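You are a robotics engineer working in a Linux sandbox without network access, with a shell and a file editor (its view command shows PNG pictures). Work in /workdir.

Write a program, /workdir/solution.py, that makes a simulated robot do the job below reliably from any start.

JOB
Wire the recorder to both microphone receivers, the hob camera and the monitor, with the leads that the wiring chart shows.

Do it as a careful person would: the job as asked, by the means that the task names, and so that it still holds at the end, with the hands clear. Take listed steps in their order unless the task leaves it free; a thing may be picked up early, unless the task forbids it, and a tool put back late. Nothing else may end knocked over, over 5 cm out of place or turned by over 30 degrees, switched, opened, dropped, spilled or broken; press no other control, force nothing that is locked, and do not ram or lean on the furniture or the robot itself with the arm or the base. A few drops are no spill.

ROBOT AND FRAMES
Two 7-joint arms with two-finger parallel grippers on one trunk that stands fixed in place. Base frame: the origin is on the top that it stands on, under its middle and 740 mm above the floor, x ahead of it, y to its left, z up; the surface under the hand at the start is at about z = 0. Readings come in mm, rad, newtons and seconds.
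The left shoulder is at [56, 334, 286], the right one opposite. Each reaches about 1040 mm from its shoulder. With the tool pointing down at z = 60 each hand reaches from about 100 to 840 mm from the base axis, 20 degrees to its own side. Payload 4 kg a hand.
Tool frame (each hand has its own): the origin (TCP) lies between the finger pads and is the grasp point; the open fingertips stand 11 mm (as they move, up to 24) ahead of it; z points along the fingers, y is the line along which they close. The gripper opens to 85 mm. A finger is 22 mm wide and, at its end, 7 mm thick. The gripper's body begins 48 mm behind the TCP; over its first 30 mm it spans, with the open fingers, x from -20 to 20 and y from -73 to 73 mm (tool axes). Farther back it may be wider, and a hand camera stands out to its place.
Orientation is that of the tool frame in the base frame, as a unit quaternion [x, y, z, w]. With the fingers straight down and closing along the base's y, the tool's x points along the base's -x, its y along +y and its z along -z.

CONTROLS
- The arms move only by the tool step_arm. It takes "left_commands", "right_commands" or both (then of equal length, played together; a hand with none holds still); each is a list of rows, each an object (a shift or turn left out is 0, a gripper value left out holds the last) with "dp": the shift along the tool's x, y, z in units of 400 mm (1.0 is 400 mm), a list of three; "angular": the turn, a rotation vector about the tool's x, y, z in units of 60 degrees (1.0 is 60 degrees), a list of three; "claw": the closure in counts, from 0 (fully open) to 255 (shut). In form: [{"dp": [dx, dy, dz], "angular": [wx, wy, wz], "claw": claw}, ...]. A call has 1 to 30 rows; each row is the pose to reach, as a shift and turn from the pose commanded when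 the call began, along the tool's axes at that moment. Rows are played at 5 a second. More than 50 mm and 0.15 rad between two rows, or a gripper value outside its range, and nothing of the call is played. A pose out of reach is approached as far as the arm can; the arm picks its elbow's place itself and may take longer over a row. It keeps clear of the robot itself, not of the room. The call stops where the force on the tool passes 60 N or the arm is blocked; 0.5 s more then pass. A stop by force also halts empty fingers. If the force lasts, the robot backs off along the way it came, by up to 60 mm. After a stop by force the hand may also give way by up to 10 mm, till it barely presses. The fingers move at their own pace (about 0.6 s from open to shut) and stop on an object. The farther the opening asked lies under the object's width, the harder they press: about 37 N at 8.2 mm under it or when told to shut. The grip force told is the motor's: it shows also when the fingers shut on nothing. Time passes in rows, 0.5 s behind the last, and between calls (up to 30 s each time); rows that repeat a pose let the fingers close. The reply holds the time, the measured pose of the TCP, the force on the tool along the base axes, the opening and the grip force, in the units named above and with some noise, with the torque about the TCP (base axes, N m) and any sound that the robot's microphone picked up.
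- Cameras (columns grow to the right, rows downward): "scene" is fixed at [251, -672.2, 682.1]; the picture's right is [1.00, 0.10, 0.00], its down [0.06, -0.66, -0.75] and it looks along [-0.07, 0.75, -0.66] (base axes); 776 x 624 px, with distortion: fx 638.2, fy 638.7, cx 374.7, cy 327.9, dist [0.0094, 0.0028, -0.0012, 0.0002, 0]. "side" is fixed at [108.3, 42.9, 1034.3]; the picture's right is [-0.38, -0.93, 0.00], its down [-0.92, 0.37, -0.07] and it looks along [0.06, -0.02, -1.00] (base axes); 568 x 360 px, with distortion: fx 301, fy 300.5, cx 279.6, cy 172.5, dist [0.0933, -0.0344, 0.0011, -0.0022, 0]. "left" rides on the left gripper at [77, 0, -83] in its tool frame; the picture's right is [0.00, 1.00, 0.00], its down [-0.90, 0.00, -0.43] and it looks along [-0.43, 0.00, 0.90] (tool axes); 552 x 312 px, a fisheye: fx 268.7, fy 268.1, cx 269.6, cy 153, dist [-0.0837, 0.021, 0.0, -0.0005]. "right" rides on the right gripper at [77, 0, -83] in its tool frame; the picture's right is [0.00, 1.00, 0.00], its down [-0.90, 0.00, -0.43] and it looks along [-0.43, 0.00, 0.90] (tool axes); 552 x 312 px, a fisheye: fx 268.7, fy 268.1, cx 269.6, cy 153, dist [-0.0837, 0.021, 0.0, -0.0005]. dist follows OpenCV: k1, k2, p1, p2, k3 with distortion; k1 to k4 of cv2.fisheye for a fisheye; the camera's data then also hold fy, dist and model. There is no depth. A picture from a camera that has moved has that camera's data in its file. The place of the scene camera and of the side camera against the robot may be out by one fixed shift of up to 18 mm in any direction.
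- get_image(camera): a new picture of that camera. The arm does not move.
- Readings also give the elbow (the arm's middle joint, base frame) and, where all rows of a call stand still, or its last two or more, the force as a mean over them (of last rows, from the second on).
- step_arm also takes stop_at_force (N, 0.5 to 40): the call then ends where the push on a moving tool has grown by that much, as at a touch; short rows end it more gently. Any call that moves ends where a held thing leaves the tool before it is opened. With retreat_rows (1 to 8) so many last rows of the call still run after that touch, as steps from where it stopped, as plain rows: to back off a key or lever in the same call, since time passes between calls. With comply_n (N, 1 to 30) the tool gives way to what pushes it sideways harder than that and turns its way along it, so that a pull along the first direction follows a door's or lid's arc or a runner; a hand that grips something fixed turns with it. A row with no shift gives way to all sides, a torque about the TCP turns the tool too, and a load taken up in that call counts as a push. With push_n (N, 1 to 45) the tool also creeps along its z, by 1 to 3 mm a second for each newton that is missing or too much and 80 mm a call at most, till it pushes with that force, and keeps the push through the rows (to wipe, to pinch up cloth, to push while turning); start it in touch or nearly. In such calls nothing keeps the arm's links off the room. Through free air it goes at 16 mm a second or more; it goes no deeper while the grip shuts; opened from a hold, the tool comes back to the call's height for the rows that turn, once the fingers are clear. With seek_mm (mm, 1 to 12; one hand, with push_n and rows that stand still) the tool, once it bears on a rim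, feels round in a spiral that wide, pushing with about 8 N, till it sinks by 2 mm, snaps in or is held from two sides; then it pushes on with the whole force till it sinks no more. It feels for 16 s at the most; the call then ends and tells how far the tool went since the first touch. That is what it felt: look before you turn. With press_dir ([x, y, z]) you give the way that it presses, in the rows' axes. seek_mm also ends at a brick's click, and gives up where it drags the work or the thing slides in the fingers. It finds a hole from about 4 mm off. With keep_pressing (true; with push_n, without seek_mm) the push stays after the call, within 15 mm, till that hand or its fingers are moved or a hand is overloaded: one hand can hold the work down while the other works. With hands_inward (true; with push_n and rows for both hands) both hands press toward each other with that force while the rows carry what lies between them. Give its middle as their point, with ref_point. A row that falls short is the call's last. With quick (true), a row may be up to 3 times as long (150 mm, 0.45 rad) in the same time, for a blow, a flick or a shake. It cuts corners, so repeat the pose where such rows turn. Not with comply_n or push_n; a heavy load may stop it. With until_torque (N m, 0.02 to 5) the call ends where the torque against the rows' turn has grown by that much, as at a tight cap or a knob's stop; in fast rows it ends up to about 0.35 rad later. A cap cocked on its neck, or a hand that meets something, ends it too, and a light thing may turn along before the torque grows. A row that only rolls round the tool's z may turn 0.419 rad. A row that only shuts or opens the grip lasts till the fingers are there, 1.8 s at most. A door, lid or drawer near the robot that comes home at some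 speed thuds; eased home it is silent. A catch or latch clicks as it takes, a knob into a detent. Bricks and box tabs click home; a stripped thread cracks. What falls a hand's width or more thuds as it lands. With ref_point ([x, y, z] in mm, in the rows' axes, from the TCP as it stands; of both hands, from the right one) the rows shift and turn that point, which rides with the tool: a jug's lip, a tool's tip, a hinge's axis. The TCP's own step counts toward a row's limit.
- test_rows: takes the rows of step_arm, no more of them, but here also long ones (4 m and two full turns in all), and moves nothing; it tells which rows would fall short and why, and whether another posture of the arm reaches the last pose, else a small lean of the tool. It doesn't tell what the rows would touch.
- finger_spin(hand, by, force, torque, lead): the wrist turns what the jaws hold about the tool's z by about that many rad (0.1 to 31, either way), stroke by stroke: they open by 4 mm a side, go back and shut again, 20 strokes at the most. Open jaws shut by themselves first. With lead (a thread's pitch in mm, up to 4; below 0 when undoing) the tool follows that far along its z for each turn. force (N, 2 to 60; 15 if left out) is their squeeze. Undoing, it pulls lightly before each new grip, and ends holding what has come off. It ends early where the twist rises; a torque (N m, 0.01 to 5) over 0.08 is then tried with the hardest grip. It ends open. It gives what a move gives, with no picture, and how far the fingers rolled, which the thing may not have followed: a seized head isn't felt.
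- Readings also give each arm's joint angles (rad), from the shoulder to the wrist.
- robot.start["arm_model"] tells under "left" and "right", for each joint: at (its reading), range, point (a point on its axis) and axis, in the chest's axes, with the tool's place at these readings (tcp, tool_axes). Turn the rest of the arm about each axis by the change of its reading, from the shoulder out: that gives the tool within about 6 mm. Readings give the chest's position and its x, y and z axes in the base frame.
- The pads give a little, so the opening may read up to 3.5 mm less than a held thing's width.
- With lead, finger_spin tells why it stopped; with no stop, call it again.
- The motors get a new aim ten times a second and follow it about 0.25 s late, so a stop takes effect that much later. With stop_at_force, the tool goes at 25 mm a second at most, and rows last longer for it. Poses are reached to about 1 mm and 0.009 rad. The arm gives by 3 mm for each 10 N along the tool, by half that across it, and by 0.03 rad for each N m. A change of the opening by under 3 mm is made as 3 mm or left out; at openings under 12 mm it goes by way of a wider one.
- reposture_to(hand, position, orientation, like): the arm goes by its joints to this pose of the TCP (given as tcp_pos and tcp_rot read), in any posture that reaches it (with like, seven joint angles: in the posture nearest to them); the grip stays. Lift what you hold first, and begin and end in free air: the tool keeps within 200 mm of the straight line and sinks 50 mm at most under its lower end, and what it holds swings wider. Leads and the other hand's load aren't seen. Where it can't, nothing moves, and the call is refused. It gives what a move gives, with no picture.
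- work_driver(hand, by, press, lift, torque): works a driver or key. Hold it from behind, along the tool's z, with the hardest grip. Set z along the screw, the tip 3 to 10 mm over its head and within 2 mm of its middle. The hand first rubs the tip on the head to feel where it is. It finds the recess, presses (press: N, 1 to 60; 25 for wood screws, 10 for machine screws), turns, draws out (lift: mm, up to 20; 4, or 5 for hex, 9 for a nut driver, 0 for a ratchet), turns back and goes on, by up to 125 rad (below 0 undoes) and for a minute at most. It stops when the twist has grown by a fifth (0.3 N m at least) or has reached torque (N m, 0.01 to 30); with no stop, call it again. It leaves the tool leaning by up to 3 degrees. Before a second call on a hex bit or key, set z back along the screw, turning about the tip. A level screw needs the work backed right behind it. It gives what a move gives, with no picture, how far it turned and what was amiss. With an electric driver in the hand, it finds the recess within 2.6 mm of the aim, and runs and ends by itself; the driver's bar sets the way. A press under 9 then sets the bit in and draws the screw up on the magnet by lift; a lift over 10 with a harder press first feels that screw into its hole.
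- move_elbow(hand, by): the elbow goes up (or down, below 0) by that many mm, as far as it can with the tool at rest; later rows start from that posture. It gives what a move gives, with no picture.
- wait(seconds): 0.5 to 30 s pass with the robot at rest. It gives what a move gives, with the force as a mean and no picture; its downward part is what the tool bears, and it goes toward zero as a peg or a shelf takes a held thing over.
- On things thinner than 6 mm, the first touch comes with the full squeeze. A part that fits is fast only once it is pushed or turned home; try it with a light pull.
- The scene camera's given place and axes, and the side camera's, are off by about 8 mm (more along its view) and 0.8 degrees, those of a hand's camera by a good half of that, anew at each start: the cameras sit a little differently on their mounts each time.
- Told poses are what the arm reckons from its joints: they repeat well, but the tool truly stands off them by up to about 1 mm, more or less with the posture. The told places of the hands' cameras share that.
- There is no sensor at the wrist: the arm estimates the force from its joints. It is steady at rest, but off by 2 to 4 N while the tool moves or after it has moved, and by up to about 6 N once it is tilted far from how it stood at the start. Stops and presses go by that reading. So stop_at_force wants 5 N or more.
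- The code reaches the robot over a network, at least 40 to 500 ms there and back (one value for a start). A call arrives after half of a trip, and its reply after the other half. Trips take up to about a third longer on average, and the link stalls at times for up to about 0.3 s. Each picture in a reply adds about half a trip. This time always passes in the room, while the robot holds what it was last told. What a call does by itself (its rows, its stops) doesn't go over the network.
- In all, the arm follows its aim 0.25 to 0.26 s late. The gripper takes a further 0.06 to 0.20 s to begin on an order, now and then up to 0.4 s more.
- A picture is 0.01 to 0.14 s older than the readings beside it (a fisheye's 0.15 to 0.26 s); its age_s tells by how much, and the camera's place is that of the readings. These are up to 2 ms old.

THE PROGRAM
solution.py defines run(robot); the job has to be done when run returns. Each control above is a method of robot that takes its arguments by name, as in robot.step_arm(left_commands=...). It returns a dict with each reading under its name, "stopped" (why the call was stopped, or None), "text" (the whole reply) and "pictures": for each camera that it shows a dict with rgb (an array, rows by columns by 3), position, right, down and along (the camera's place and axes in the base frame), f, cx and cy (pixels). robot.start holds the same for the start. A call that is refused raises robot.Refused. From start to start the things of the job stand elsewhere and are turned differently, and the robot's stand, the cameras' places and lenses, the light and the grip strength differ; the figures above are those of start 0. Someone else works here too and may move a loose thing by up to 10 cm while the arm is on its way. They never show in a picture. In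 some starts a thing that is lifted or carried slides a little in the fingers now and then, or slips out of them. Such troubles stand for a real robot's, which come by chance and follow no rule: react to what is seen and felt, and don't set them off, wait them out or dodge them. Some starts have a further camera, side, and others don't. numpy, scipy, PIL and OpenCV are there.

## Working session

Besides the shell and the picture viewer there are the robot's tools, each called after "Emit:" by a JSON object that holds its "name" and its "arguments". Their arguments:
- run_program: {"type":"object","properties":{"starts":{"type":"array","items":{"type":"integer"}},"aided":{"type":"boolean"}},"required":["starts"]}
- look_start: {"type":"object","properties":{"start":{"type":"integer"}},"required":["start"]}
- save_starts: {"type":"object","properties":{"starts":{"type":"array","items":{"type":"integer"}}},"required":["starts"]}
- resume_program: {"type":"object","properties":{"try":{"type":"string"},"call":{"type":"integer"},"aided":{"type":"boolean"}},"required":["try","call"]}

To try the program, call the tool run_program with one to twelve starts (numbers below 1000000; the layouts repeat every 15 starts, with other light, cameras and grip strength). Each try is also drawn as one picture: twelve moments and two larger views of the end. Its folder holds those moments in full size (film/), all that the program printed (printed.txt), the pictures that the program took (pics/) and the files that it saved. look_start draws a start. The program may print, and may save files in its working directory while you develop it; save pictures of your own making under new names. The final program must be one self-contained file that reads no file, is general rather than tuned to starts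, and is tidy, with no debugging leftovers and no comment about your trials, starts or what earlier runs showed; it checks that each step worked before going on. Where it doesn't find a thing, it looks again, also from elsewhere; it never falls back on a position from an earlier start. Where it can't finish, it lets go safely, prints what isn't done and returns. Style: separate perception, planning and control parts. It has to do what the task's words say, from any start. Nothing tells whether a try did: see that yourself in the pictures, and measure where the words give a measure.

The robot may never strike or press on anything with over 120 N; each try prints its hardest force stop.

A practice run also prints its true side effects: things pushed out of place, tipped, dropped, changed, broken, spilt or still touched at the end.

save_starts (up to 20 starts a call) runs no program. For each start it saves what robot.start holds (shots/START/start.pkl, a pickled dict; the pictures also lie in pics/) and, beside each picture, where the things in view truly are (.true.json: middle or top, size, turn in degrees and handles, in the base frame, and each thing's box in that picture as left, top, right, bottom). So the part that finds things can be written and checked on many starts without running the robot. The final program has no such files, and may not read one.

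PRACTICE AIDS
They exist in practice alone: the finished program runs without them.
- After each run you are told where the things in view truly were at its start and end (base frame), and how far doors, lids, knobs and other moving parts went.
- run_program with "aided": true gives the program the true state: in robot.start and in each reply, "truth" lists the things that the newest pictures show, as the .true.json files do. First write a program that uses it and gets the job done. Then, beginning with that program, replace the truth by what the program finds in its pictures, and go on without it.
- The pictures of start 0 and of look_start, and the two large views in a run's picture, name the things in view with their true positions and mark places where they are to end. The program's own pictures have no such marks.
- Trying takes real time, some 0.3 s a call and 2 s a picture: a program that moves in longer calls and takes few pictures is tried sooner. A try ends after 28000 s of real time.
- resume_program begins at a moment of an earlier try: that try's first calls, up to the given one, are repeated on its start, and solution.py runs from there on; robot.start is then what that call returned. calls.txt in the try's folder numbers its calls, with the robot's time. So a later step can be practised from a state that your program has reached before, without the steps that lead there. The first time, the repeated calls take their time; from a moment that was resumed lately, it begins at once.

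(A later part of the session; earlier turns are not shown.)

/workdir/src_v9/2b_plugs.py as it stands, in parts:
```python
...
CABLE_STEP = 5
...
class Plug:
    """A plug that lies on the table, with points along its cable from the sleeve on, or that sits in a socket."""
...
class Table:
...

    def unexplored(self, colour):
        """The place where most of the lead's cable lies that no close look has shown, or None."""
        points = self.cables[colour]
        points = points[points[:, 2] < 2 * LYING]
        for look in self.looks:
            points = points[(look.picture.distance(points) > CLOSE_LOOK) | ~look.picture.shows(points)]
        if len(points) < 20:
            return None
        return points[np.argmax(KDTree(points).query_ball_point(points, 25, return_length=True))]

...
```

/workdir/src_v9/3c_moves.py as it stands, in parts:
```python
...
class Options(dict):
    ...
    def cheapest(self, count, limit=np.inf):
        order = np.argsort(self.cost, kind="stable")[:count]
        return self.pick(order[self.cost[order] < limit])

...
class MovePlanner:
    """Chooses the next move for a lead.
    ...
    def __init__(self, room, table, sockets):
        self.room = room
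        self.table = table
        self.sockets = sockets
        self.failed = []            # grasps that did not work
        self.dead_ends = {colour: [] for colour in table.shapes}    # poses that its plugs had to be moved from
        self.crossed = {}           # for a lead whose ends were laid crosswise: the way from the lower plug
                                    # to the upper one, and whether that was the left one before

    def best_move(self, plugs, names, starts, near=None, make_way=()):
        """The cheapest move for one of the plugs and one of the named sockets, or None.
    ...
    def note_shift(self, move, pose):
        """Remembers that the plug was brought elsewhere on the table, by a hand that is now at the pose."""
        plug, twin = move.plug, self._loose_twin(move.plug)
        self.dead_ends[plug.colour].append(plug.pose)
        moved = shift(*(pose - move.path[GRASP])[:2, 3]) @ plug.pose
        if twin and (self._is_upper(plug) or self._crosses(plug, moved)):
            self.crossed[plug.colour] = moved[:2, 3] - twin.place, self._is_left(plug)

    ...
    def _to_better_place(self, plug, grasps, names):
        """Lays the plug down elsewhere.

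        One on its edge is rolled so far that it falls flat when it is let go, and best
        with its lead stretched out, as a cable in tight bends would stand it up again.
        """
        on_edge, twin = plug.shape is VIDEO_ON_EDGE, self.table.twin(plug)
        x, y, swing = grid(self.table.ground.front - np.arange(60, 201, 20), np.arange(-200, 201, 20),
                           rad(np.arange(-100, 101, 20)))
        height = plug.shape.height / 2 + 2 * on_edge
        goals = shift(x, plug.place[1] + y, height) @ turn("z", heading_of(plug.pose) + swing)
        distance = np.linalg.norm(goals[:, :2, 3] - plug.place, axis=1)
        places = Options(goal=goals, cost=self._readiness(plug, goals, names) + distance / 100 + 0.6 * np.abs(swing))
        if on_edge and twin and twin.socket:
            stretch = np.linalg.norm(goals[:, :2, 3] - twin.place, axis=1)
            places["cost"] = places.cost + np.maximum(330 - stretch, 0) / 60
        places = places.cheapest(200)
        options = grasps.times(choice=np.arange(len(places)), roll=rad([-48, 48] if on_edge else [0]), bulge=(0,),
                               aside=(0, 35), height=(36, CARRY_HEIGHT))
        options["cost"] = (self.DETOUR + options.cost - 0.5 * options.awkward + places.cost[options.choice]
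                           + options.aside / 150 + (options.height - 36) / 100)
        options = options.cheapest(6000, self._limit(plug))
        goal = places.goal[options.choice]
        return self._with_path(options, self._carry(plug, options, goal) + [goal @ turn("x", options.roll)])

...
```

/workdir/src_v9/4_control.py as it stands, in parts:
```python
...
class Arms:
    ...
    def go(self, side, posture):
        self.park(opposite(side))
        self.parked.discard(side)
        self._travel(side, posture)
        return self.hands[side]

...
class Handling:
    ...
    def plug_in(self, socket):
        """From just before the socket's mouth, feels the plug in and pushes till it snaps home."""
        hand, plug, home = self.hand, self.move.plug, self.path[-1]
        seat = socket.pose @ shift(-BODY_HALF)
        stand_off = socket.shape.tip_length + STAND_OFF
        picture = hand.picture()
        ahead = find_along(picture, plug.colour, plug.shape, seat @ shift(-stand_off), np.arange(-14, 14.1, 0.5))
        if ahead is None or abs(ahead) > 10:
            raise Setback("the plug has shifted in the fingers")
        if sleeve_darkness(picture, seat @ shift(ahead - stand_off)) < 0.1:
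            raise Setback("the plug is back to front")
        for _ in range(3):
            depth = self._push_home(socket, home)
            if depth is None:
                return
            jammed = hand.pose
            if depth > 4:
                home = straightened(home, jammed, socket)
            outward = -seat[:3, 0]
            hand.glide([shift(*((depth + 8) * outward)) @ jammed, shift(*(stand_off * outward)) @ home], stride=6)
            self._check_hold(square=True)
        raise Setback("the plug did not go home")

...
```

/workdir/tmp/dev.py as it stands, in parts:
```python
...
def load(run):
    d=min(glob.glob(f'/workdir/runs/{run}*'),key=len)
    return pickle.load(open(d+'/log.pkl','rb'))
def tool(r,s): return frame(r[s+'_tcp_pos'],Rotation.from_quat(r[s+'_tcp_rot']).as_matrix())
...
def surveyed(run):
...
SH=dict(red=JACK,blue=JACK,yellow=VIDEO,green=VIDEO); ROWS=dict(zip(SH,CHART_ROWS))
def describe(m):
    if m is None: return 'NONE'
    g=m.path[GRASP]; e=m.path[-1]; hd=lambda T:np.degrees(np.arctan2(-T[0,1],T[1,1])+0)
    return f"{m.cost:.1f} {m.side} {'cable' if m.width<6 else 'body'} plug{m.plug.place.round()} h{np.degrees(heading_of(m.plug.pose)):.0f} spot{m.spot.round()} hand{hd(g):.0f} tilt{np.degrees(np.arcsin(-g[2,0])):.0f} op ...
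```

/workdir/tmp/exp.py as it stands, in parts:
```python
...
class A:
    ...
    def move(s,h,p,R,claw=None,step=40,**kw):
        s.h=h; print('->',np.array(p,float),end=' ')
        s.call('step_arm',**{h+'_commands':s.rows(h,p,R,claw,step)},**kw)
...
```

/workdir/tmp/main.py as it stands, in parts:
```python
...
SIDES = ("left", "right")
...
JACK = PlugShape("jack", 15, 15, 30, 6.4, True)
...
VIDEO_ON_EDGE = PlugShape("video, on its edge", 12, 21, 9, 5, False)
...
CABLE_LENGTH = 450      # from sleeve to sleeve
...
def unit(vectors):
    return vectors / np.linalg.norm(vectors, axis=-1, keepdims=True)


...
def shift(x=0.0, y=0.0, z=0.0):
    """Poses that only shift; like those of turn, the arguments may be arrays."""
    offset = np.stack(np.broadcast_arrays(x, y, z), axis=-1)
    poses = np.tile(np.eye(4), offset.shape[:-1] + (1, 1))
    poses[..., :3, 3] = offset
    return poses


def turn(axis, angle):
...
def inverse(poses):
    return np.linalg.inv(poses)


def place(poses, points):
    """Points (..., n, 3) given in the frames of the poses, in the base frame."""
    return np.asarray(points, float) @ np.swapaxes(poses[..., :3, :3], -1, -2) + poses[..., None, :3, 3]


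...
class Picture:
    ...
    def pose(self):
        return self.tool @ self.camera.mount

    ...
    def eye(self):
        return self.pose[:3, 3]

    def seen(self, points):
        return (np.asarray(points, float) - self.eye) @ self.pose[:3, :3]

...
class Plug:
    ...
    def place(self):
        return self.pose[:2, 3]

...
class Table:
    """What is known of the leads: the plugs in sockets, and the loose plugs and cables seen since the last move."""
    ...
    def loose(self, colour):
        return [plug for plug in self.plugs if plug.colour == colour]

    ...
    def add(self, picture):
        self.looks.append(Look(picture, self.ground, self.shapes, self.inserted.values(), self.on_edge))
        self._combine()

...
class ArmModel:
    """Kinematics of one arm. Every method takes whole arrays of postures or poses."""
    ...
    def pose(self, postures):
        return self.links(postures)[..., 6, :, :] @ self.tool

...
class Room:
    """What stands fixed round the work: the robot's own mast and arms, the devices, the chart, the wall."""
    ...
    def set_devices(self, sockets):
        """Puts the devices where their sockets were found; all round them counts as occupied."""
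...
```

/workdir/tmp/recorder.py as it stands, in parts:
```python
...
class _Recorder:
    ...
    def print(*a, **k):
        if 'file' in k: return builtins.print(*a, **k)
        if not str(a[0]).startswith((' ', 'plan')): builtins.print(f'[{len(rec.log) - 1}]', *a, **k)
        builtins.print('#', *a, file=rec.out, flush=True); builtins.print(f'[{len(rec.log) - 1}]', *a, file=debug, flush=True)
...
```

```bash
cd /workdir && python3 - <<'E'
import re
def sub(f,a,b):
    s=open(f).read(); assert s.count(a)==1,(f,a,s.count(a)); open(f,'w').write(s.replace(a,b))
sub('src/4_control.py','''np.arange(-14, 14.1, 0.5))
        if ahead is None or abs(ahead) > 10:''','''np.arange(-10, 10.1, 0.5))
        if ahead is None:''')
sub('src/3c_moves.py','''        self.crossed = {}           # for a lead whose''','''        self.rolled = {}            # for each lead, which way a plug of it was last rolled off its edge
        self.crossed = {}           # for a lead whose''')
sub('src/3c_moves.py','''        self.dead_ends[plug.colour].append(plug.pose)
        moved =''','''        self.dead_ends[plug.colour].append(plug.pose)
        if plug.shape is VIDEO_ON_EDGE and move.held is not None:
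            self.rolled[plug.colour] = np.sign((move.path[-1] @ inverse(move.held))[2, 1])
        moved =''')
sub('src/3c_moves.py','''        One on its edge is rolled so far that it falls flat when it is let go, and best
        with its lead stretched out, as a cable in tight bends would stand it up again.
''','''        One on its edge is rolled so far that it falls flat when it is let go. A cable that is twisted or in tight
        bends would stand it up again, so it is best laid with its lead stretched out, and rolled each way in turn.
''')
sub('src/3c_moves.py','''                           + options.aside / 150 + (options.height - 36) / 100)
''','''                           + options.aside / 150 + (options.height - 36) / 100
                           + 3 * (options.roll * self.rolled.get(plug.colour, 0) > 0))
''')
E
cat > tmp/t55.py <<'E'
# draped predicate over logged runs: at every first plan of a move
import sys; sys.path.insert(0,'/workdir/tmp')
from dev import *
import re
from multiprocessing import Pool
def one(run):
    d=f'/workdir/runs/{run}'; out=[]
    try: P,N=surveyed(run)
    except Exception as e: return run,[str(e)]
    lines=[l for l in open(d+'/debug.txt') if '] plan' in l]; last=0; seen=set()
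    for l in lines:
        n=int(re.match(r'\[(\d+)',l)[1]); c=l.split()[4]
        L=[p for p in P if last<p.n<=n and p.eye[2]>330 and abs(p.tool[2,2])>.9][-3:]; last=n+15
        if c in seen or not L or c not in SH: continue
        seen.add(c)
        T=Table(N,SH)
        for p in L: T.add(p)
        ps=sorted(T.loose(c),key=lambda p:-p.place[0])
        if ps and min(T.ground.front-p.cable[-1,0] for p in ps)<45:
            out.append(f"{c} "+' '.join(f"[end {T.ground.front-p.cable[-1,0]:.0f} n{len(p.cable)} dx {(p.cable[-1]-p.place)[0]:.0f}]" for p in ps))
    return run,out
if __name__=='__main__':
    runs=[d.split('/')[-2] for pat in ('024','025','026','027','037') for d in sorted(glob.glob(f'/workdir/runs/{pat}_*/log.pkl'))]
    with Pool(4) as pool:
        for run,out in pool.imap(one,runs): print(run,int(run.split('start')[1])%15,out,flush=True)
E
nproc; timeout 570 python3 tmp/t55.py 2>&1 | tail -60
```

```text
2
multiprocessing.pool.RemoteTraceback: 
"""
Traceback (most recent call last):
  File "/workdir/tmp/t55.py", line 12, in one
    n=int(re.match(r'\[(\d+)',l)[1]); c=l.split()[4]
                                        ~~~~~~~~~^^^
IndexError: list index out of range
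"""

The above exception was the direct cause of the following exception:

Traceback (most recent call last):
  File "/workdir/tmp/t55.py", line 25, in <module>
    for run,out in pool.imap(one,runs): print(run,int(run.split('start')[1])%15,out,flush=True)
                   ~~~~~~~~~^^^^^^^^^^
IndexError: list index out of range
```

```bash
cd /workdir && sed -i "s/if '\] plan' in l\]; last=0/if '] plan' in l and 'NONE' not in l]; last=0/; s/Pool(4)/Pool(2)/" tmp/t55.py && OMP_NUM_THREADS=1 timeout 570 python3 tmp/t55.py 2>&1 | tail -60
```

```text
024_start36 6 ['blue [end 56 n60 dx -24] [end 5 n53 dx 72]', 'yellow [end 7 n6 dx 22] [end -2 n39 dx 76]']
024_start44 14 ['blue [end 1 n22 dx 24] [end 1 n60 dx 70]']
024_start45 0 []
024_start46 1 ['blue [end 96 n60 dx -75] [end 43 n60 dx 26]', 'yellow [end 76 n60 dx 19] [end 30 n60 dx 111]']
024_start47 2 ['yellow [end 2 n43 dx 74] [end 59 n43 dx 60]']
024_start48 3 ['blue [end 61 n60 dx -46] [end 7 n60 dx 58]', 'yellow [end 51 n60 dx 12] [end 4 n60 dx 104]']
024_start49 4 ['yellow [end 9 n12 dx 45] [end 26 n36 dx 66]', 'blue [end 55 n60 dx 7] [end 7 n60 dx 95]']
024_start50 5 ['blue [end 55 n60 dx -34] [end 4 n53 dx 60]']
024_start53 8 ['yellow [end 5 n41 dx 58] [end 1 n55 dx 104]']
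024_start54 9 ['blue [end 4 n24 dx 37] [end 46 n38 dx 37]', 'yellow [end 73 n60 dx -63] [end 26 n60 dx 35]']
024_start55 10 ['blue [end -8 n11 dx 46] [end -15 n36 dx 97]']
024_start56 11 []
025_start57 12 ['blue [end 6 n40 dx 50] [end 5 n52 dx 94]', 'yellow [end 2 n9 dx 19] [end 3 n60 dx 64]']
025_start58 13 ['yellow [end 71 n60 dx -15] [end 24 n60 dx 79]']
025_start59 14 ['blue [end 72 n60 dx -47] [end 1 n60 dx 69]']
025_start63 3 ['blue [end 62 n60 dx -45] [end 9 n60 dx 57]', 'yellow [end 52 n60 dx 13] [end 4 n60 dx 105]']
025_start64 4 ['yellow [end 8 n12 dx 45] [end 29 n35 dx 64]', 'blue [end 56 n60 dx 6] [end 2 n53 dx 100]']
025_start66 6 ['blue [end 3 n42 dx 28] [end 4 n53 dx 73]', 'yellow [end 8 n7 dx 21] [end 17 n34 dx 57]']
025_start67 7 ['yellow [end 2 n13 dx 14] [end 66 n44 dx -2]', 'blue [end 69 n60 dx -9] [end 17 n60 dx 88]']
025_start69 9 ['blue [end 2 n32 dx 40] [end 45 n39 dx 39]', 'yellow [end 73 n60 dx -63] [end 24 n60 dx 37]']
025_start70 10 ['blue [end 1 n9 dx 37] [end -5 n34 dx 87]']
025_start71 11 []
026_start60 0 []
026_start61 1 ['blue [end 98 n60 dx -77] [end 45 n60 dx 25]', 'yellow [end 78 n60 dx 19] [end 31 n60 dx 111]']
026_start62 2 ['yellow [end 68 n60 dx 9] [end 1 n60 dx 120]']
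026_start65 5 ['blue [end 0 n5 dx 21] [end 7 n52 dx 57]']
026_start68 8 ['yellow [end 51 n60 dx 11] [end 7 n60 dx 99]']
026_start72 12 ['blue [end 4 n40 dx 51] [end 12 n50 dx 85]', 'yellow [end 2 n7 dx 18] [end 42 n45 dx 23]']
026_start73 13 ['yellow [end 69 n60 dx -13] [end 22 n60 dx 81]']
026_start74 14 ['blue [end 3 n21 dx 20] [end 1 n60 dx 68]', 'red [end 43 n2 dx 1] [end 36 n60 dx 55]', 'yellow [end 35 n8 dx -9] [end 101 n26 dx -28]']
026_start78 3 ['blue [end 61 n60 dx -44] [end 8 n60 dx 56]', 'yellow [end 53 n60 dx 11] [end 6 n60 dx 103]']
026_start79 4 ['yellow [end 12 n12 dx 43] [end 32 n34 dx 62]', 'blue [end 5 n41 dx 58] [end 6 n52 dx 97]']
026_start81 6 ['blue [end 4 n40 dx 28] [end 5 n53 dx 73]', 'yellow [end 4 n8 dx 25] [end 15 n35 dx 59]']
026_start86 11 []
027_start101 11 []
027_start104 14 ['blue [end 71 n60 dx -47] [end 2 n60 dx 68]', 'red [end 88 n60 dx -45] [end 34 n60 dx 57]']
027_start110 5 ['blue [end 3 n29 dx 18] [end 7 n52 dx 57]']
027_start113 8 ['yellow [end 51 n60 dx 12] [end 6 n60 dx 99]']
027_start118 13 ['yellow [end 72 n60 dx -14] [end 24 n60 dx 80]']
027_start132 12 ['blue [end 10 n31 dx 46] [end 11 n51 dx 88]', 'yellow [end 2 n27 dx 19] [end 3 n60 dx 63]']
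027_start82 7 ['yellow [end 1 n9 dx 14] [end 71 n42 dx -9]', 'blue [end 68 n60 dx -10] [end 17 n60 dx 88]']
027_start84 9 ['blue [end 3 n33 dx 40] [end 46 n39 dx 39]', 'yellow [end 73 n60 dx -64] [end 25 n60 dx 36]']
027_start85 10 ['blue [end 6 n7 dx 32] [end 2 n31 dx 80]']
027_start90 0 []
027_start92 2 ['yellow [end 69 n60 dx 8] [end 2 n60 dx 119]']
027_start96 6 ['blue [end 3 n38 dx 29] [end 7 n52 dx 71]', 'yellow [end 6 n7 dx 23] [end 43 n18 dx 32]']
037_start306 6 []
037_start308 8 []
037_start314 14 []
```

```bash
cd /workdir && for f in runs/02[4-7]_*/debug.txt; do s=$(echo $f | sed 's/.*start\([0-9]*\).*/\1/'); grep -E "\] plan|\]   ->" $f | grep -A1 -E "  -> .*ENDS" | grep -v "^--" | cut -c1-125 | sed "s/^/L$((s%15)) s$s /"; done | sort -s -k1,1 | head -70; echo; for f in runs/02[4-7]_*/debug.txt; do s=$(echo $f | sed 's/.*start\([0-9]*\).*/\1/'); grep -E "\]   -> .* yellow" $f | head -1 | cut -c1-125 | sed "s/^/L$((s%15)) s$s /"; done | sort -s -k1,1 | grep -v "CAM" 
```

```text
L12 s57 [191]   -> 8.8 l yellow ENDS plug[ 299. -106.] h110 spot[ 284. -105.] hand12 tilt6 open55 -> [ 204. -179.] h-8
L12 s57 [208] plan 7.7 l yellow body plug[ 222. -181.] h112 spot[ 217. -169.] hand112 tilt20 open29 -> [ 198. -117.] h112
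L12 s57 [252]   -> 7.6 l yellow ENDS plug[ 259. -269.] h56 spot[ 252. -256.] hand-42 tilt12 open55 -> [ 228. -193.] h-42
L12 s57 [276] plan 2.5 l yellow body plug[ 243. -208.] h58 spot[ 241. -211.] hand58 tilt5 open34 -> CAM h0
L12 s72 [187]   -> 8.8 l yellow ENDS plug[ 298. -105.] h110 spot[ 283. -104.] hand12 tilt6 open55 -> [ 202. -178.] h-8
L12 s72 [204] plan 7.5 l yellow body plug[ 220. -179.] h112 spot[ 215. -167.] hand112 tilt20 open29 -> [ 196. -115.] h112
L12 s72 [248]   -> 7.2 l yellow ENDS plug[ 259. -271.] h57 spot[ 251. -258.] hand-41 tilt0 open55 -> [ 230. -198.] h-41
L12 s72 [272] plan 2.5 l yellow body plug[ 238. -213.] h57 spot[ 236. -216.] hand57 tilt5 open34 -> CAM h0
L12 s132 [201]   -> 8.8 l yellow ENDS plug[ 298. -103.] h110 spot[ 283. -102.] hand12 tilt6 open55 -> [ 204. -177.] h-8
L12 s132 [219] plan 7.9 l yellow body plug[ 228. -174.] h111 spot[ 224. -166.] hand141 tilt5 open52 -> [ 202. -128.] h71
L13 s58 [327]   -> 7.5 l green ENDS plug[141. -36.] h98 spot[153. -29.] hand16 tilt-12 open55 -> [197.  13.] h16
L13 s58 [345] plan 1.4 l green body plug[177.   6.] h102 spot[178.   3.] hand102 tilt10 open34 -> MONITOR h-0
L14 s44 [211]   -> 8.1 r yellow ENDS plug[ 292. -132.] h80 spot[ 279. -124.] hand-18 tilt6 open55 -> [205. -43.] h-18
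L14 s44 [229] plan 9.2 r yellow ENDS plug[279. -99.] h87 spot[293. -94.] hand5 tilt0 open55 -> [234. -34.] h5
L14 s44 [233]   -> 8.9 r yellow ENDS plug[279. -99.] h87 spot[293. -94.] hand5 tilt0 open55 -> [234. -34.] h5
L14 s44 [258] plan 4.2 l yellow body plug[229. -74.] h70 spot[226. -82.] hand85 tilt5 open41 -> CAMERA h-0
L14 s74 [245]   -> 8.7 l yellow ENDS plug[ 291. -132.] h81 spot[ 278. -124.] hand-17 tilt6 open55 -> [ 164. -143.] h-17
L14 s74 [264] plan 1.5 l yellow body plug[ 181. -141.] h107 spot[ 182. -144.] hand107 tilt5 open34 -> CAMERA h0
L14 s104 [273]   -> 9.4 r yellow ENDS plug[ 291. -132.] h80 spot[ 279. -124.] hand-18 tilt6 open55 -> [204. -23.] h-18
L14 s104 [290] plan 4.7 l yellow body plug[220. -32.] h81 spot[221. -30.] hand81 tilt5 open34 -> CAMERA h-0
L4 s49 [326]   -> 7.2 l green ENDS plug[ 149. -174.] h83 spot[ 164. -170.] hand1 tilt-6 open55 -> [ 216. -170.] h1
L4 s49 [380] plan 1.4 l green body plug[ 198. -170.] h87 spot[ 198. -174.] hand87 tilt5 open34 -> MONITOR h0
L6 s36 [366]   -> 9.1 r yellow ENDS plug[290. 272.] h112 spot[275. 272.] hand14 tilt12 open55 -> [200. 158.] h-6
L6 s36 [388] plan 3.3 l yellow body plug[246. 254.] h111 spot[247. 251.] hand111 tilt10 open34 -> CAMERA h0
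L6 s66 [309]   -> 10.2 r yellow ENDS plug[290. 272.] h111 spot[275. 273.] hand13 tilt12 open55 -> [200. 138.] h-7
L6 s66 [331] plan 2.6 l yellow body plug[222. 151.] h155 spot[224. 150.] hand-25 tilt-15 open34 -> CAMERA h-180
L6 s81 [380]   -> 9.9 r yellow ENDS plug[290. 272.] h111 spot[276. 272.] hand13 tilt12 open55 -> [201. 138.] h-7
L6 s81 [402] plan 2.6 l yellow body plug[224. 155.] h155 spot[226. 154.] hand-25 tilt-15 open34 -> CAMERA h180
L6 s96 [402]   -> 10.0 r yellow ENDS plug[290. 271.] h111 spot[276. 272.] hand13 tilt12 open55 -> [202. 157.] h-7
L6 s96 [428] plan 2.4 l yellow body plug[224. 165.] h147 spot[227. 163.] hand-33 tilt-15 open34 -> CAMERA h180
L8 s53 [350]   -> 8.2 r green ENDS plug[210. 287.] h57 spot[202. 300.] hand139 tilt0 open55 -> [211. 240.] h139
L8 s53 [374] plan 2.8 r green body plug[222. 226.] h57 spot[221. 224.] hand57 tilt15 open34 -> MONITOR h-0
L8 s68 [370]   -> 8.3 r green ENDS plug[210. 287.] h57 spot[202. 300.] hand139 tilt0 open55 -> [210. 240.] h139
L8 s68 [394] plan 2.8 r green body plug[219. 227.] h55 spot[218. 225.] hand55 tilt15 open34 -> MONITOR h0
L8 s113 [359]   -> 8.2 r green ENDS plug[210. 287.] h57 spot[202. 300.] hand139 tilt0 open55 -> [212. 240.] h139
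L8 s113 [383] plan 2.8 r green body plug[222. 225.] h56 spot[221. 223.] hand56 tilt15 open34 -> MONITOR h-0
L9 s54 [235]   -> 8.7 l yellow ENDS plug[ 309. -157.] h86 spot[ 296. -150.] hand-12 tilt12 open55 -> [ 142. -129.] h-12
L9 s54 [254] plan 8.8 l yellow ENDS plug[ 259. -154.] h87 spot[ 273. -148.] hand5 tilt0 open55 -> [133. -68.] h5
L9 s54 [258]   -> 8.4 l yellow ENDS plug[ 260. -153.] h87 spot[ 274. -148.] hand5 tilt0 open55 -> [133. -68.] h5
L9 s54 [317] plan 8.0 l yellow cable plug[121. -74.] h101 spot[ 121. -119.] hand83 tilt0 open20 -> [ 156. -180.] h83
L9 s69 [224]   -> 10.9 r yellow ENDS plug[ 309. -157.] h86 spot[ 296. -150.] hand-12 tilt12 open55 -> [142. -89.] h-12
L9 s69 [244] plan 3.0 l yellow body plug[ 161. -104.] h88 spot[ 161. -107.] hand88 tilt5 open34 -> CAMERA h0
L9 s84 [244]   -> 9.6 l yellow ENDS plug[ 309. -157.] h86 spot[ 296. -150.] hand-12 tilt12 open55 -> [ 142. -129.] h-12
L9 s84 [267] plan 2.8 l yellow body plug[ 164. -135.] h100 spot[ 164. -139.] hand100 tilt5 open34 -> CAMERA h0

L0 s45 [65]   -> 6.8 r yellow cable plug[255.   3.] h91 spot[256. -41.] hand-89 tilt10 open20 -> [221. -97.] h-89
L12 s57 [191]   -> 8.8 l yellow ENDS plug[ 299. -106.] h110 spot[ 284. -105.] hand12 tilt6 open55 -> [ 204. -179.] h-8
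L12 s72 [187]   -> 8.8 l yellow ENDS plug[ 298. -105.] h110 spot[ 283. -104.] hand12 tilt6 open55 -> [ 202. -178.] h-8
L12 s132 [201]   -> 8.8 l yellow ENDS plug[ 298. -103.] h110 spot[ 283. -102.] hand12 tilt6 open55 -> [ 204. -177.] h-8
L13 s58 [223]   -> 8.7 r yellow body plug[262. -35.] h106 spot[263. -39.] hand-29 tilt0 open63 -> [257.   2.] h-134
L13 s73 [191]   -> 8.9 r yellow body plug[264. -34.] h107 spot[265. -38.] hand-28 tilt0 open63 -> [257.   3.] h-133
L14 s44 [211]   -> 8.1 r yellow ENDS plug[ 292. -132.] h80 spot[ 279. -124.] hand-18 tilt6 open55 -> [205. -43.] h-18
L14 s74 [245]   -> 8.7 l yellow ENDS plug[ 291. -132.] h81 spot[ 278. -124.] hand-17 tilt6 open55 -> [ 164. -143.] h-17
L14 s104 [273]   -> 9.4 r yellow ENDS plug[ 291. -132.] h80 spot[ 279. -124.] hand-18 tilt6 open55 -> [204. -23.] h-18
L4 s49 [68]   -> 7.0 l yellow body plug[265.  16.] h124 spot[267.  12.] hand-41 tilt10 open41 -> [199. -65.] h-96
L6 s36 [366]   -> 9.1 r yellow ENDS plug[290. 272.] h112 spot[275. 272.] hand14 tilt12 open55 -> [200. 158.] h-6
L6 s66 [309]   -> 10.2 r yellow ENDS plug[290. 272.] h111 spot[275. 273.] hand13 tilt12 open55 -> [200. 138.] h-7
L6 s81 [380]   -> 9.9 r yellow ENDS plug[290. 272.] h111 spot[276. 272.] hand13 tilt12 open55 -> [201. 138.] h-7
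L6 s96 [402]   -> 10.0 r yellow ENDS plug[290. 271.] h111 spot[276. 272.] hand13 tilt12 open55 -> [202. 157.] h-7
L9 s54 [235]   -> 8.7 l yellow ENDS plug[ 309. -157.] h86 spot[ 296. -150.] hand-12 tilt12 open55 -> [ 142. -129.] h-12
L9 s69 [224]   -> 10.9 r yellow ENDS plug[ 309. -157.] h86 spot[ 296. -150.] hand-12 tilt12 open55 -> [142. -89.] h-12
L9 s84 [244]   -> 9.6 l yellow ENDS plug[ 309. -157.] h86 spot[ 296. -150.] hand-12 tilt12 open55 -> [ 142. -129.] h-12
```

```bash
cd /workdir && python3 - <<'E'
def sub(f,a,b):
    s=open(f).read(); assert s.count(a)==1,(f,a,s.count(a)); open(f,'w').write(s.replace(a,b))
sub('src/2b_plugs.py','''    def unexplored(self, colour):''','''    def draped(self, colour):
        """Whether much of a loose lead is lost to sight at the devices, as it is when its bend lies on one of them."""
        cables = [plug.cable for plug in self.loose(colour)]
        return (len(cables) == 2 and sum(map(len, cables)) * CABLE_STEP < 0.6 * CABLE_LENGTH
                and all(cable[-1, 0] > self.ground.front - 50 for cable in cables))

    def unexplored(self, colour):''')
sub('src/3c_moves.py','''        places = places.cheapest(200)
''','''        if self.table.draped(plug.colour):
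            slack = (goals[:, :2, 3] - plug.place) @ unit(plug.cable[-1] - plug.place)
            places["cost"] = places.cost + np.maximum(slack + 30, 0) / 15
        places = places.cheapest(200)
''')
E
cat > tmp/t56.py <<'E'
import sys; sys.path.insert(0,'/workdir/tmp')
from dev import *
exec(open('/workdir/tmp/describe.py').read())
for run,upto in (('037_start306',376),('027_start96',396),('026_start81',374)):
    log=load(run); start=log[0][2]; P,N=surveyed(run)
    room=Room({s:ArmModel(start,s) for s in SIDES}); room.set_devices(N)
    T=Table(N,SH)
    for c in ('red','blue'):
        for n in ROWS[c]: T.inserted[n]=Plug(c,JACK,N[n].pose@shift(-17),socket=n)
    L=[p for p in P if p.n<upto and p.eye[2]>350 and abs(p.tool[2,2])>.9][-2:]
    for p in L: T.add(p)
    r=L[-1].reading; starts={s:(np.array(r[s+'_joint angles']),0) for s in SIDES}
    print(run,T.draped('yellow'),[(len(p.cable),p.cable[-1].round()) for p in T.loose('yellow')])
    pl=MovePlanner(room,T,N); print(describe(pl.best_move(T.loose('yellow'),['CAMERA','CAM'],starts)))
    outer=min(T.loose('yellow'),key=lambda p:p.place[0])
    print('  outer',describe(pl.best_move([outer],['CAMERA','CAM'],starts)))
E
python3 tmp/t56.py
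```

```text
037_start306 True [(34, array([301.,  72.])), (7, array([312., 219.]))]
10.9 r yellow body plug[246. 254.] h112 spot[247. 250.] hand-68 tilt-5 open34 -> CAM h-180
  outer 10.9 r yellow body plug[246. 254.] h112 spot[247. 250.] hand-68 tilt-5 open34 -> CAM h-180
027_start96 True [(18, array([277., 146.])), (7, array([314., 219.]))]
10.9 r yellow body plug[245. 253.] h111 spot[247. 250.] hand-69 tilt-5 open34 -> CAM h180
  outer 10.9 r yellow body plug[245. 253.] h111 spot[247. 250.] hand-69 tilt-5 open34 -> CAM h180
026_start81 True [(35, array([304.,  67.])), (8, array([315., 214.]))]
10.9 r yellow body plug[245. 254.] h111 spot[247. 250.] hand-69 tilt-5 open34 -> CAM h180
  outer 10.9 r yellow body plug[245. 254.] h111 spot[247. 250.] hand-69 tilt-5 open34 -> CAM h180
```

```bash
cd /workdir && ls && wc -l src/*.py && md5sum solution.py tmp/final_v9.py && diff -r src src_v9
```

```text
__pycache__
build.sh
pics
runs
shots
solution.py
src
src_v1
src_v2
src_v2b
src_v3
src_v4
src_v5
src_v6
src_v7
src_v8
src_v9
start0
tmp
   143 src/1_geometry.py
   279 src/2_perception.py
   416 src/2b_plugs.py
   314 src/3a_arm.py
    13 src/3b_views.py
   597 src/3c_moves.py
   332 src/4_control.py
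   250 src/5_job.py
  2344 total
ad33f74ccb7908051c3fdd191fd0c215  solution.py
f24272c0c9bf8bffb8420ce06d6c7b75  tmp/final_v9.py
diff -r src/2b_plugs.py src_v9/2b_plugs.py
314,319d313
<     def draped(self, colour):
<         """Whether much of a loose lead is lost to sight at the devices, as it is when its bend lies on one of them."""
<         cables = [plug.cable for plug in self.loose(colour)]
<         return (len(cables) == 2 and sum(map(len, cables)) * CABLE_STEP < 0.6 * CABLE_LENGTH
<                 and all(cable[-1, 0] > self.ground.front - 50 for cable in cables))
< 
diff -r src/3c_moves.py src_v9/3c_moves.py
231d230
<         self.rolled = {}            # for each lead, which way a plug of it was last rolled off its edge
294,295d292
<         if plug.shape is VIDEO_ON_EDGE and move.held is not None:
<             self.rolled[plug.colour] = np.sign((move.path[-1] @ inverse(move.held))[2, 1])
472,473c469,470
<         One on its edge is rolled so far that it falls flat when it is let go. A cable that is twisted or in tight
<         bends would stand it up again, so it is best laid with its lead stretched out, and rolled each way in turn.
---
>         One on its edge is rolled so far that it falls flat when it is let go, and best
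>         with its lead stretched out, as a cable in tight bends would stand it up again.
485,487d481
<         if self.table.draped(plug.colour):
<             slack = (goals[:, :2, 3] - plug.place) @ unit(plug.cable[-1] - plug.place)
<             places["cost"] = places.cost + np.maximum(slack + 30, 0) / 15
492,493c486
<                            + options.aside / 150 + (options.height - 36) / 100
<                            + 3 * (options.roll * self.rolled.get(plug.colour, 0) > 0))
---
>                            + options.aside / 150 + (options.height - 36) / 100)
diff -r src/4_control.py src_v9/4_control.py
277,278c277,278
<         ahead = find_along(picture, plug.colour, plug.shape, seat @ shift(-stand_off), np.arange(-10, 10.1, 0.5))
<         if ahead is None:
---
>         ahead = find_along(picture, plug.colour, plug.shape, seat @ shift(-stand_off), np.arange(-14, 14.1, 0.5))
>         if ahead is None or abs(ahead) > 10:
```

```bash
cd /workdir && cat tmp/x_undrape.py && cat tmp/t56.py && cat build.sh && ls runs | tail -30
```

```text
import os as _os
_start = int(_os.getcwd().split('start')[-1])
_VARIANTS = {6: (-75, 0), 21: (-100, 0), 36: (-135, 0), 66: (-87, -50), 81: (-87, 50), 96: (-53, 53), 156: (-117, 68), 186: (-117, -68)}
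_best_move, _rate_pulls, _carry_out, _plan = MovePlanner.best_move, MovePlanner._rate_pulls, Wiring.carry_out, Wiring.plan
MovePlanner.undrape = True
def best_move(self, plugs, names, starts, near=None, make_way=()):
    if not self.undrape or make_way or plugs[0].colour != 'yellow':
        return _best_move(self, plugs, names, starts, near, make_way)
    self.solid = self.room.fixed(); self.lanes = []
    self.starts, self.near, self.best = starts, near, None
    plug = min(plugs, key=lambda p: p.place[0])
    pinches = Grasper(plug, self.table, self.solid, self.failed, near).by_cable()
    print(' trace', len(plug.cable), plug.cable[-1].round())
    pinches["cost"] = pinches.cost - pinches.index * CABLE_STEP / 120 - pinches.index * CABLE_STEP / 25
    self._consider(plug, self._tows(plug, pinches, names))
    return self.best
def rate_pulls(self, plug, index, pulls, names):
    if not self.undrape or plug.colour != 'yellow':
        return _rate_pulls(self, plug, index, pulls, names)
    return np.linalg.norm(pulls - _VARIANTS[_start], axis=1) / 3
def carry_out(self, move):
    print('plan', describe(move))
    if move.plug.colour == 'yellow':
        self.planner.undrape = False
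    _carry_out(self, move)
MovePlanner.best_move, MovePlanner._rate_pulls, Wiring.carry_out = best_move, rate_pulls, carry_out
def wiring_run(self):
    self.clearing_left = dict.fromkeys(self.leads, 0)
    self.wire('yellow')
    self.find_plugs('green')
    self.inspect(['CAMERA', 'MONITOR'])
Wiring.run = wiring_run
import sys; sys.path.insert(0,'/workdir/tmp')
from dev import *
exec(open('/workdir/tmp/describe.py').read())
for run,upto in (('037_start306',376),('027_start96',396),('026_start81',374)):
    log=load(run); start=log[0][2]; P,N=surveyed(run)
    room=Room({s:ArmModel(start,s) for s in SIDES}); room.set_devices(N)
    T=Table(N,SH)
    for c in ('red','blue'):
        for n in ROWS[c]: T.inserted[n]=Plug(c,JACK,N[n].pose@shift(-17),socket=n)
    L=[p for p in P if p.n<upto and p.eye[2]>350 and abs(p.tool[2,2])>.9][-2:]
    for p in L: T.add(p)
    r=L[-1].reading; starts={s:(np.array(r[s+'_joint angles']),0) for s in SIDES}
    print(run,T.draped('yellow'),[(len(p.cable),p.cable[-1].round()) for p in T.loose('yellow')])
    pl=MovePlanner(room,T,N); print(describe(pl.best_move(T.loose('yellow'),['CAMERA','CAM'],starts)))
    outer=min(T.loose('yellow'),key=lambda p:p.place[0])
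    print('  outer',describe(pl.best_move([outer],['CAMERA','CAM'],starts)))
#!/bin/bash
# usage: build.sh [extra files appended for development]
cd /workdir; cat src/[1-5]*.py > tmp/main.py; cat tmp/main.py "$@" > solution.py; python -m py_compile solution.py && wc -l solution.py
039_start450
039_start451
039_start452
039_start453
039_start454
039_start455
039_start456
039_start457
039_start458
039_start459
039_start460
039_start461
040_start462
040_start463
040_start464
040_start477
040_start478
040_start479
040_start486
040_start488
040_start491
040_start500
041_start156
041_start186
041_start21
041_start36
041_start6
041_start66
041_start81
041_start96
```

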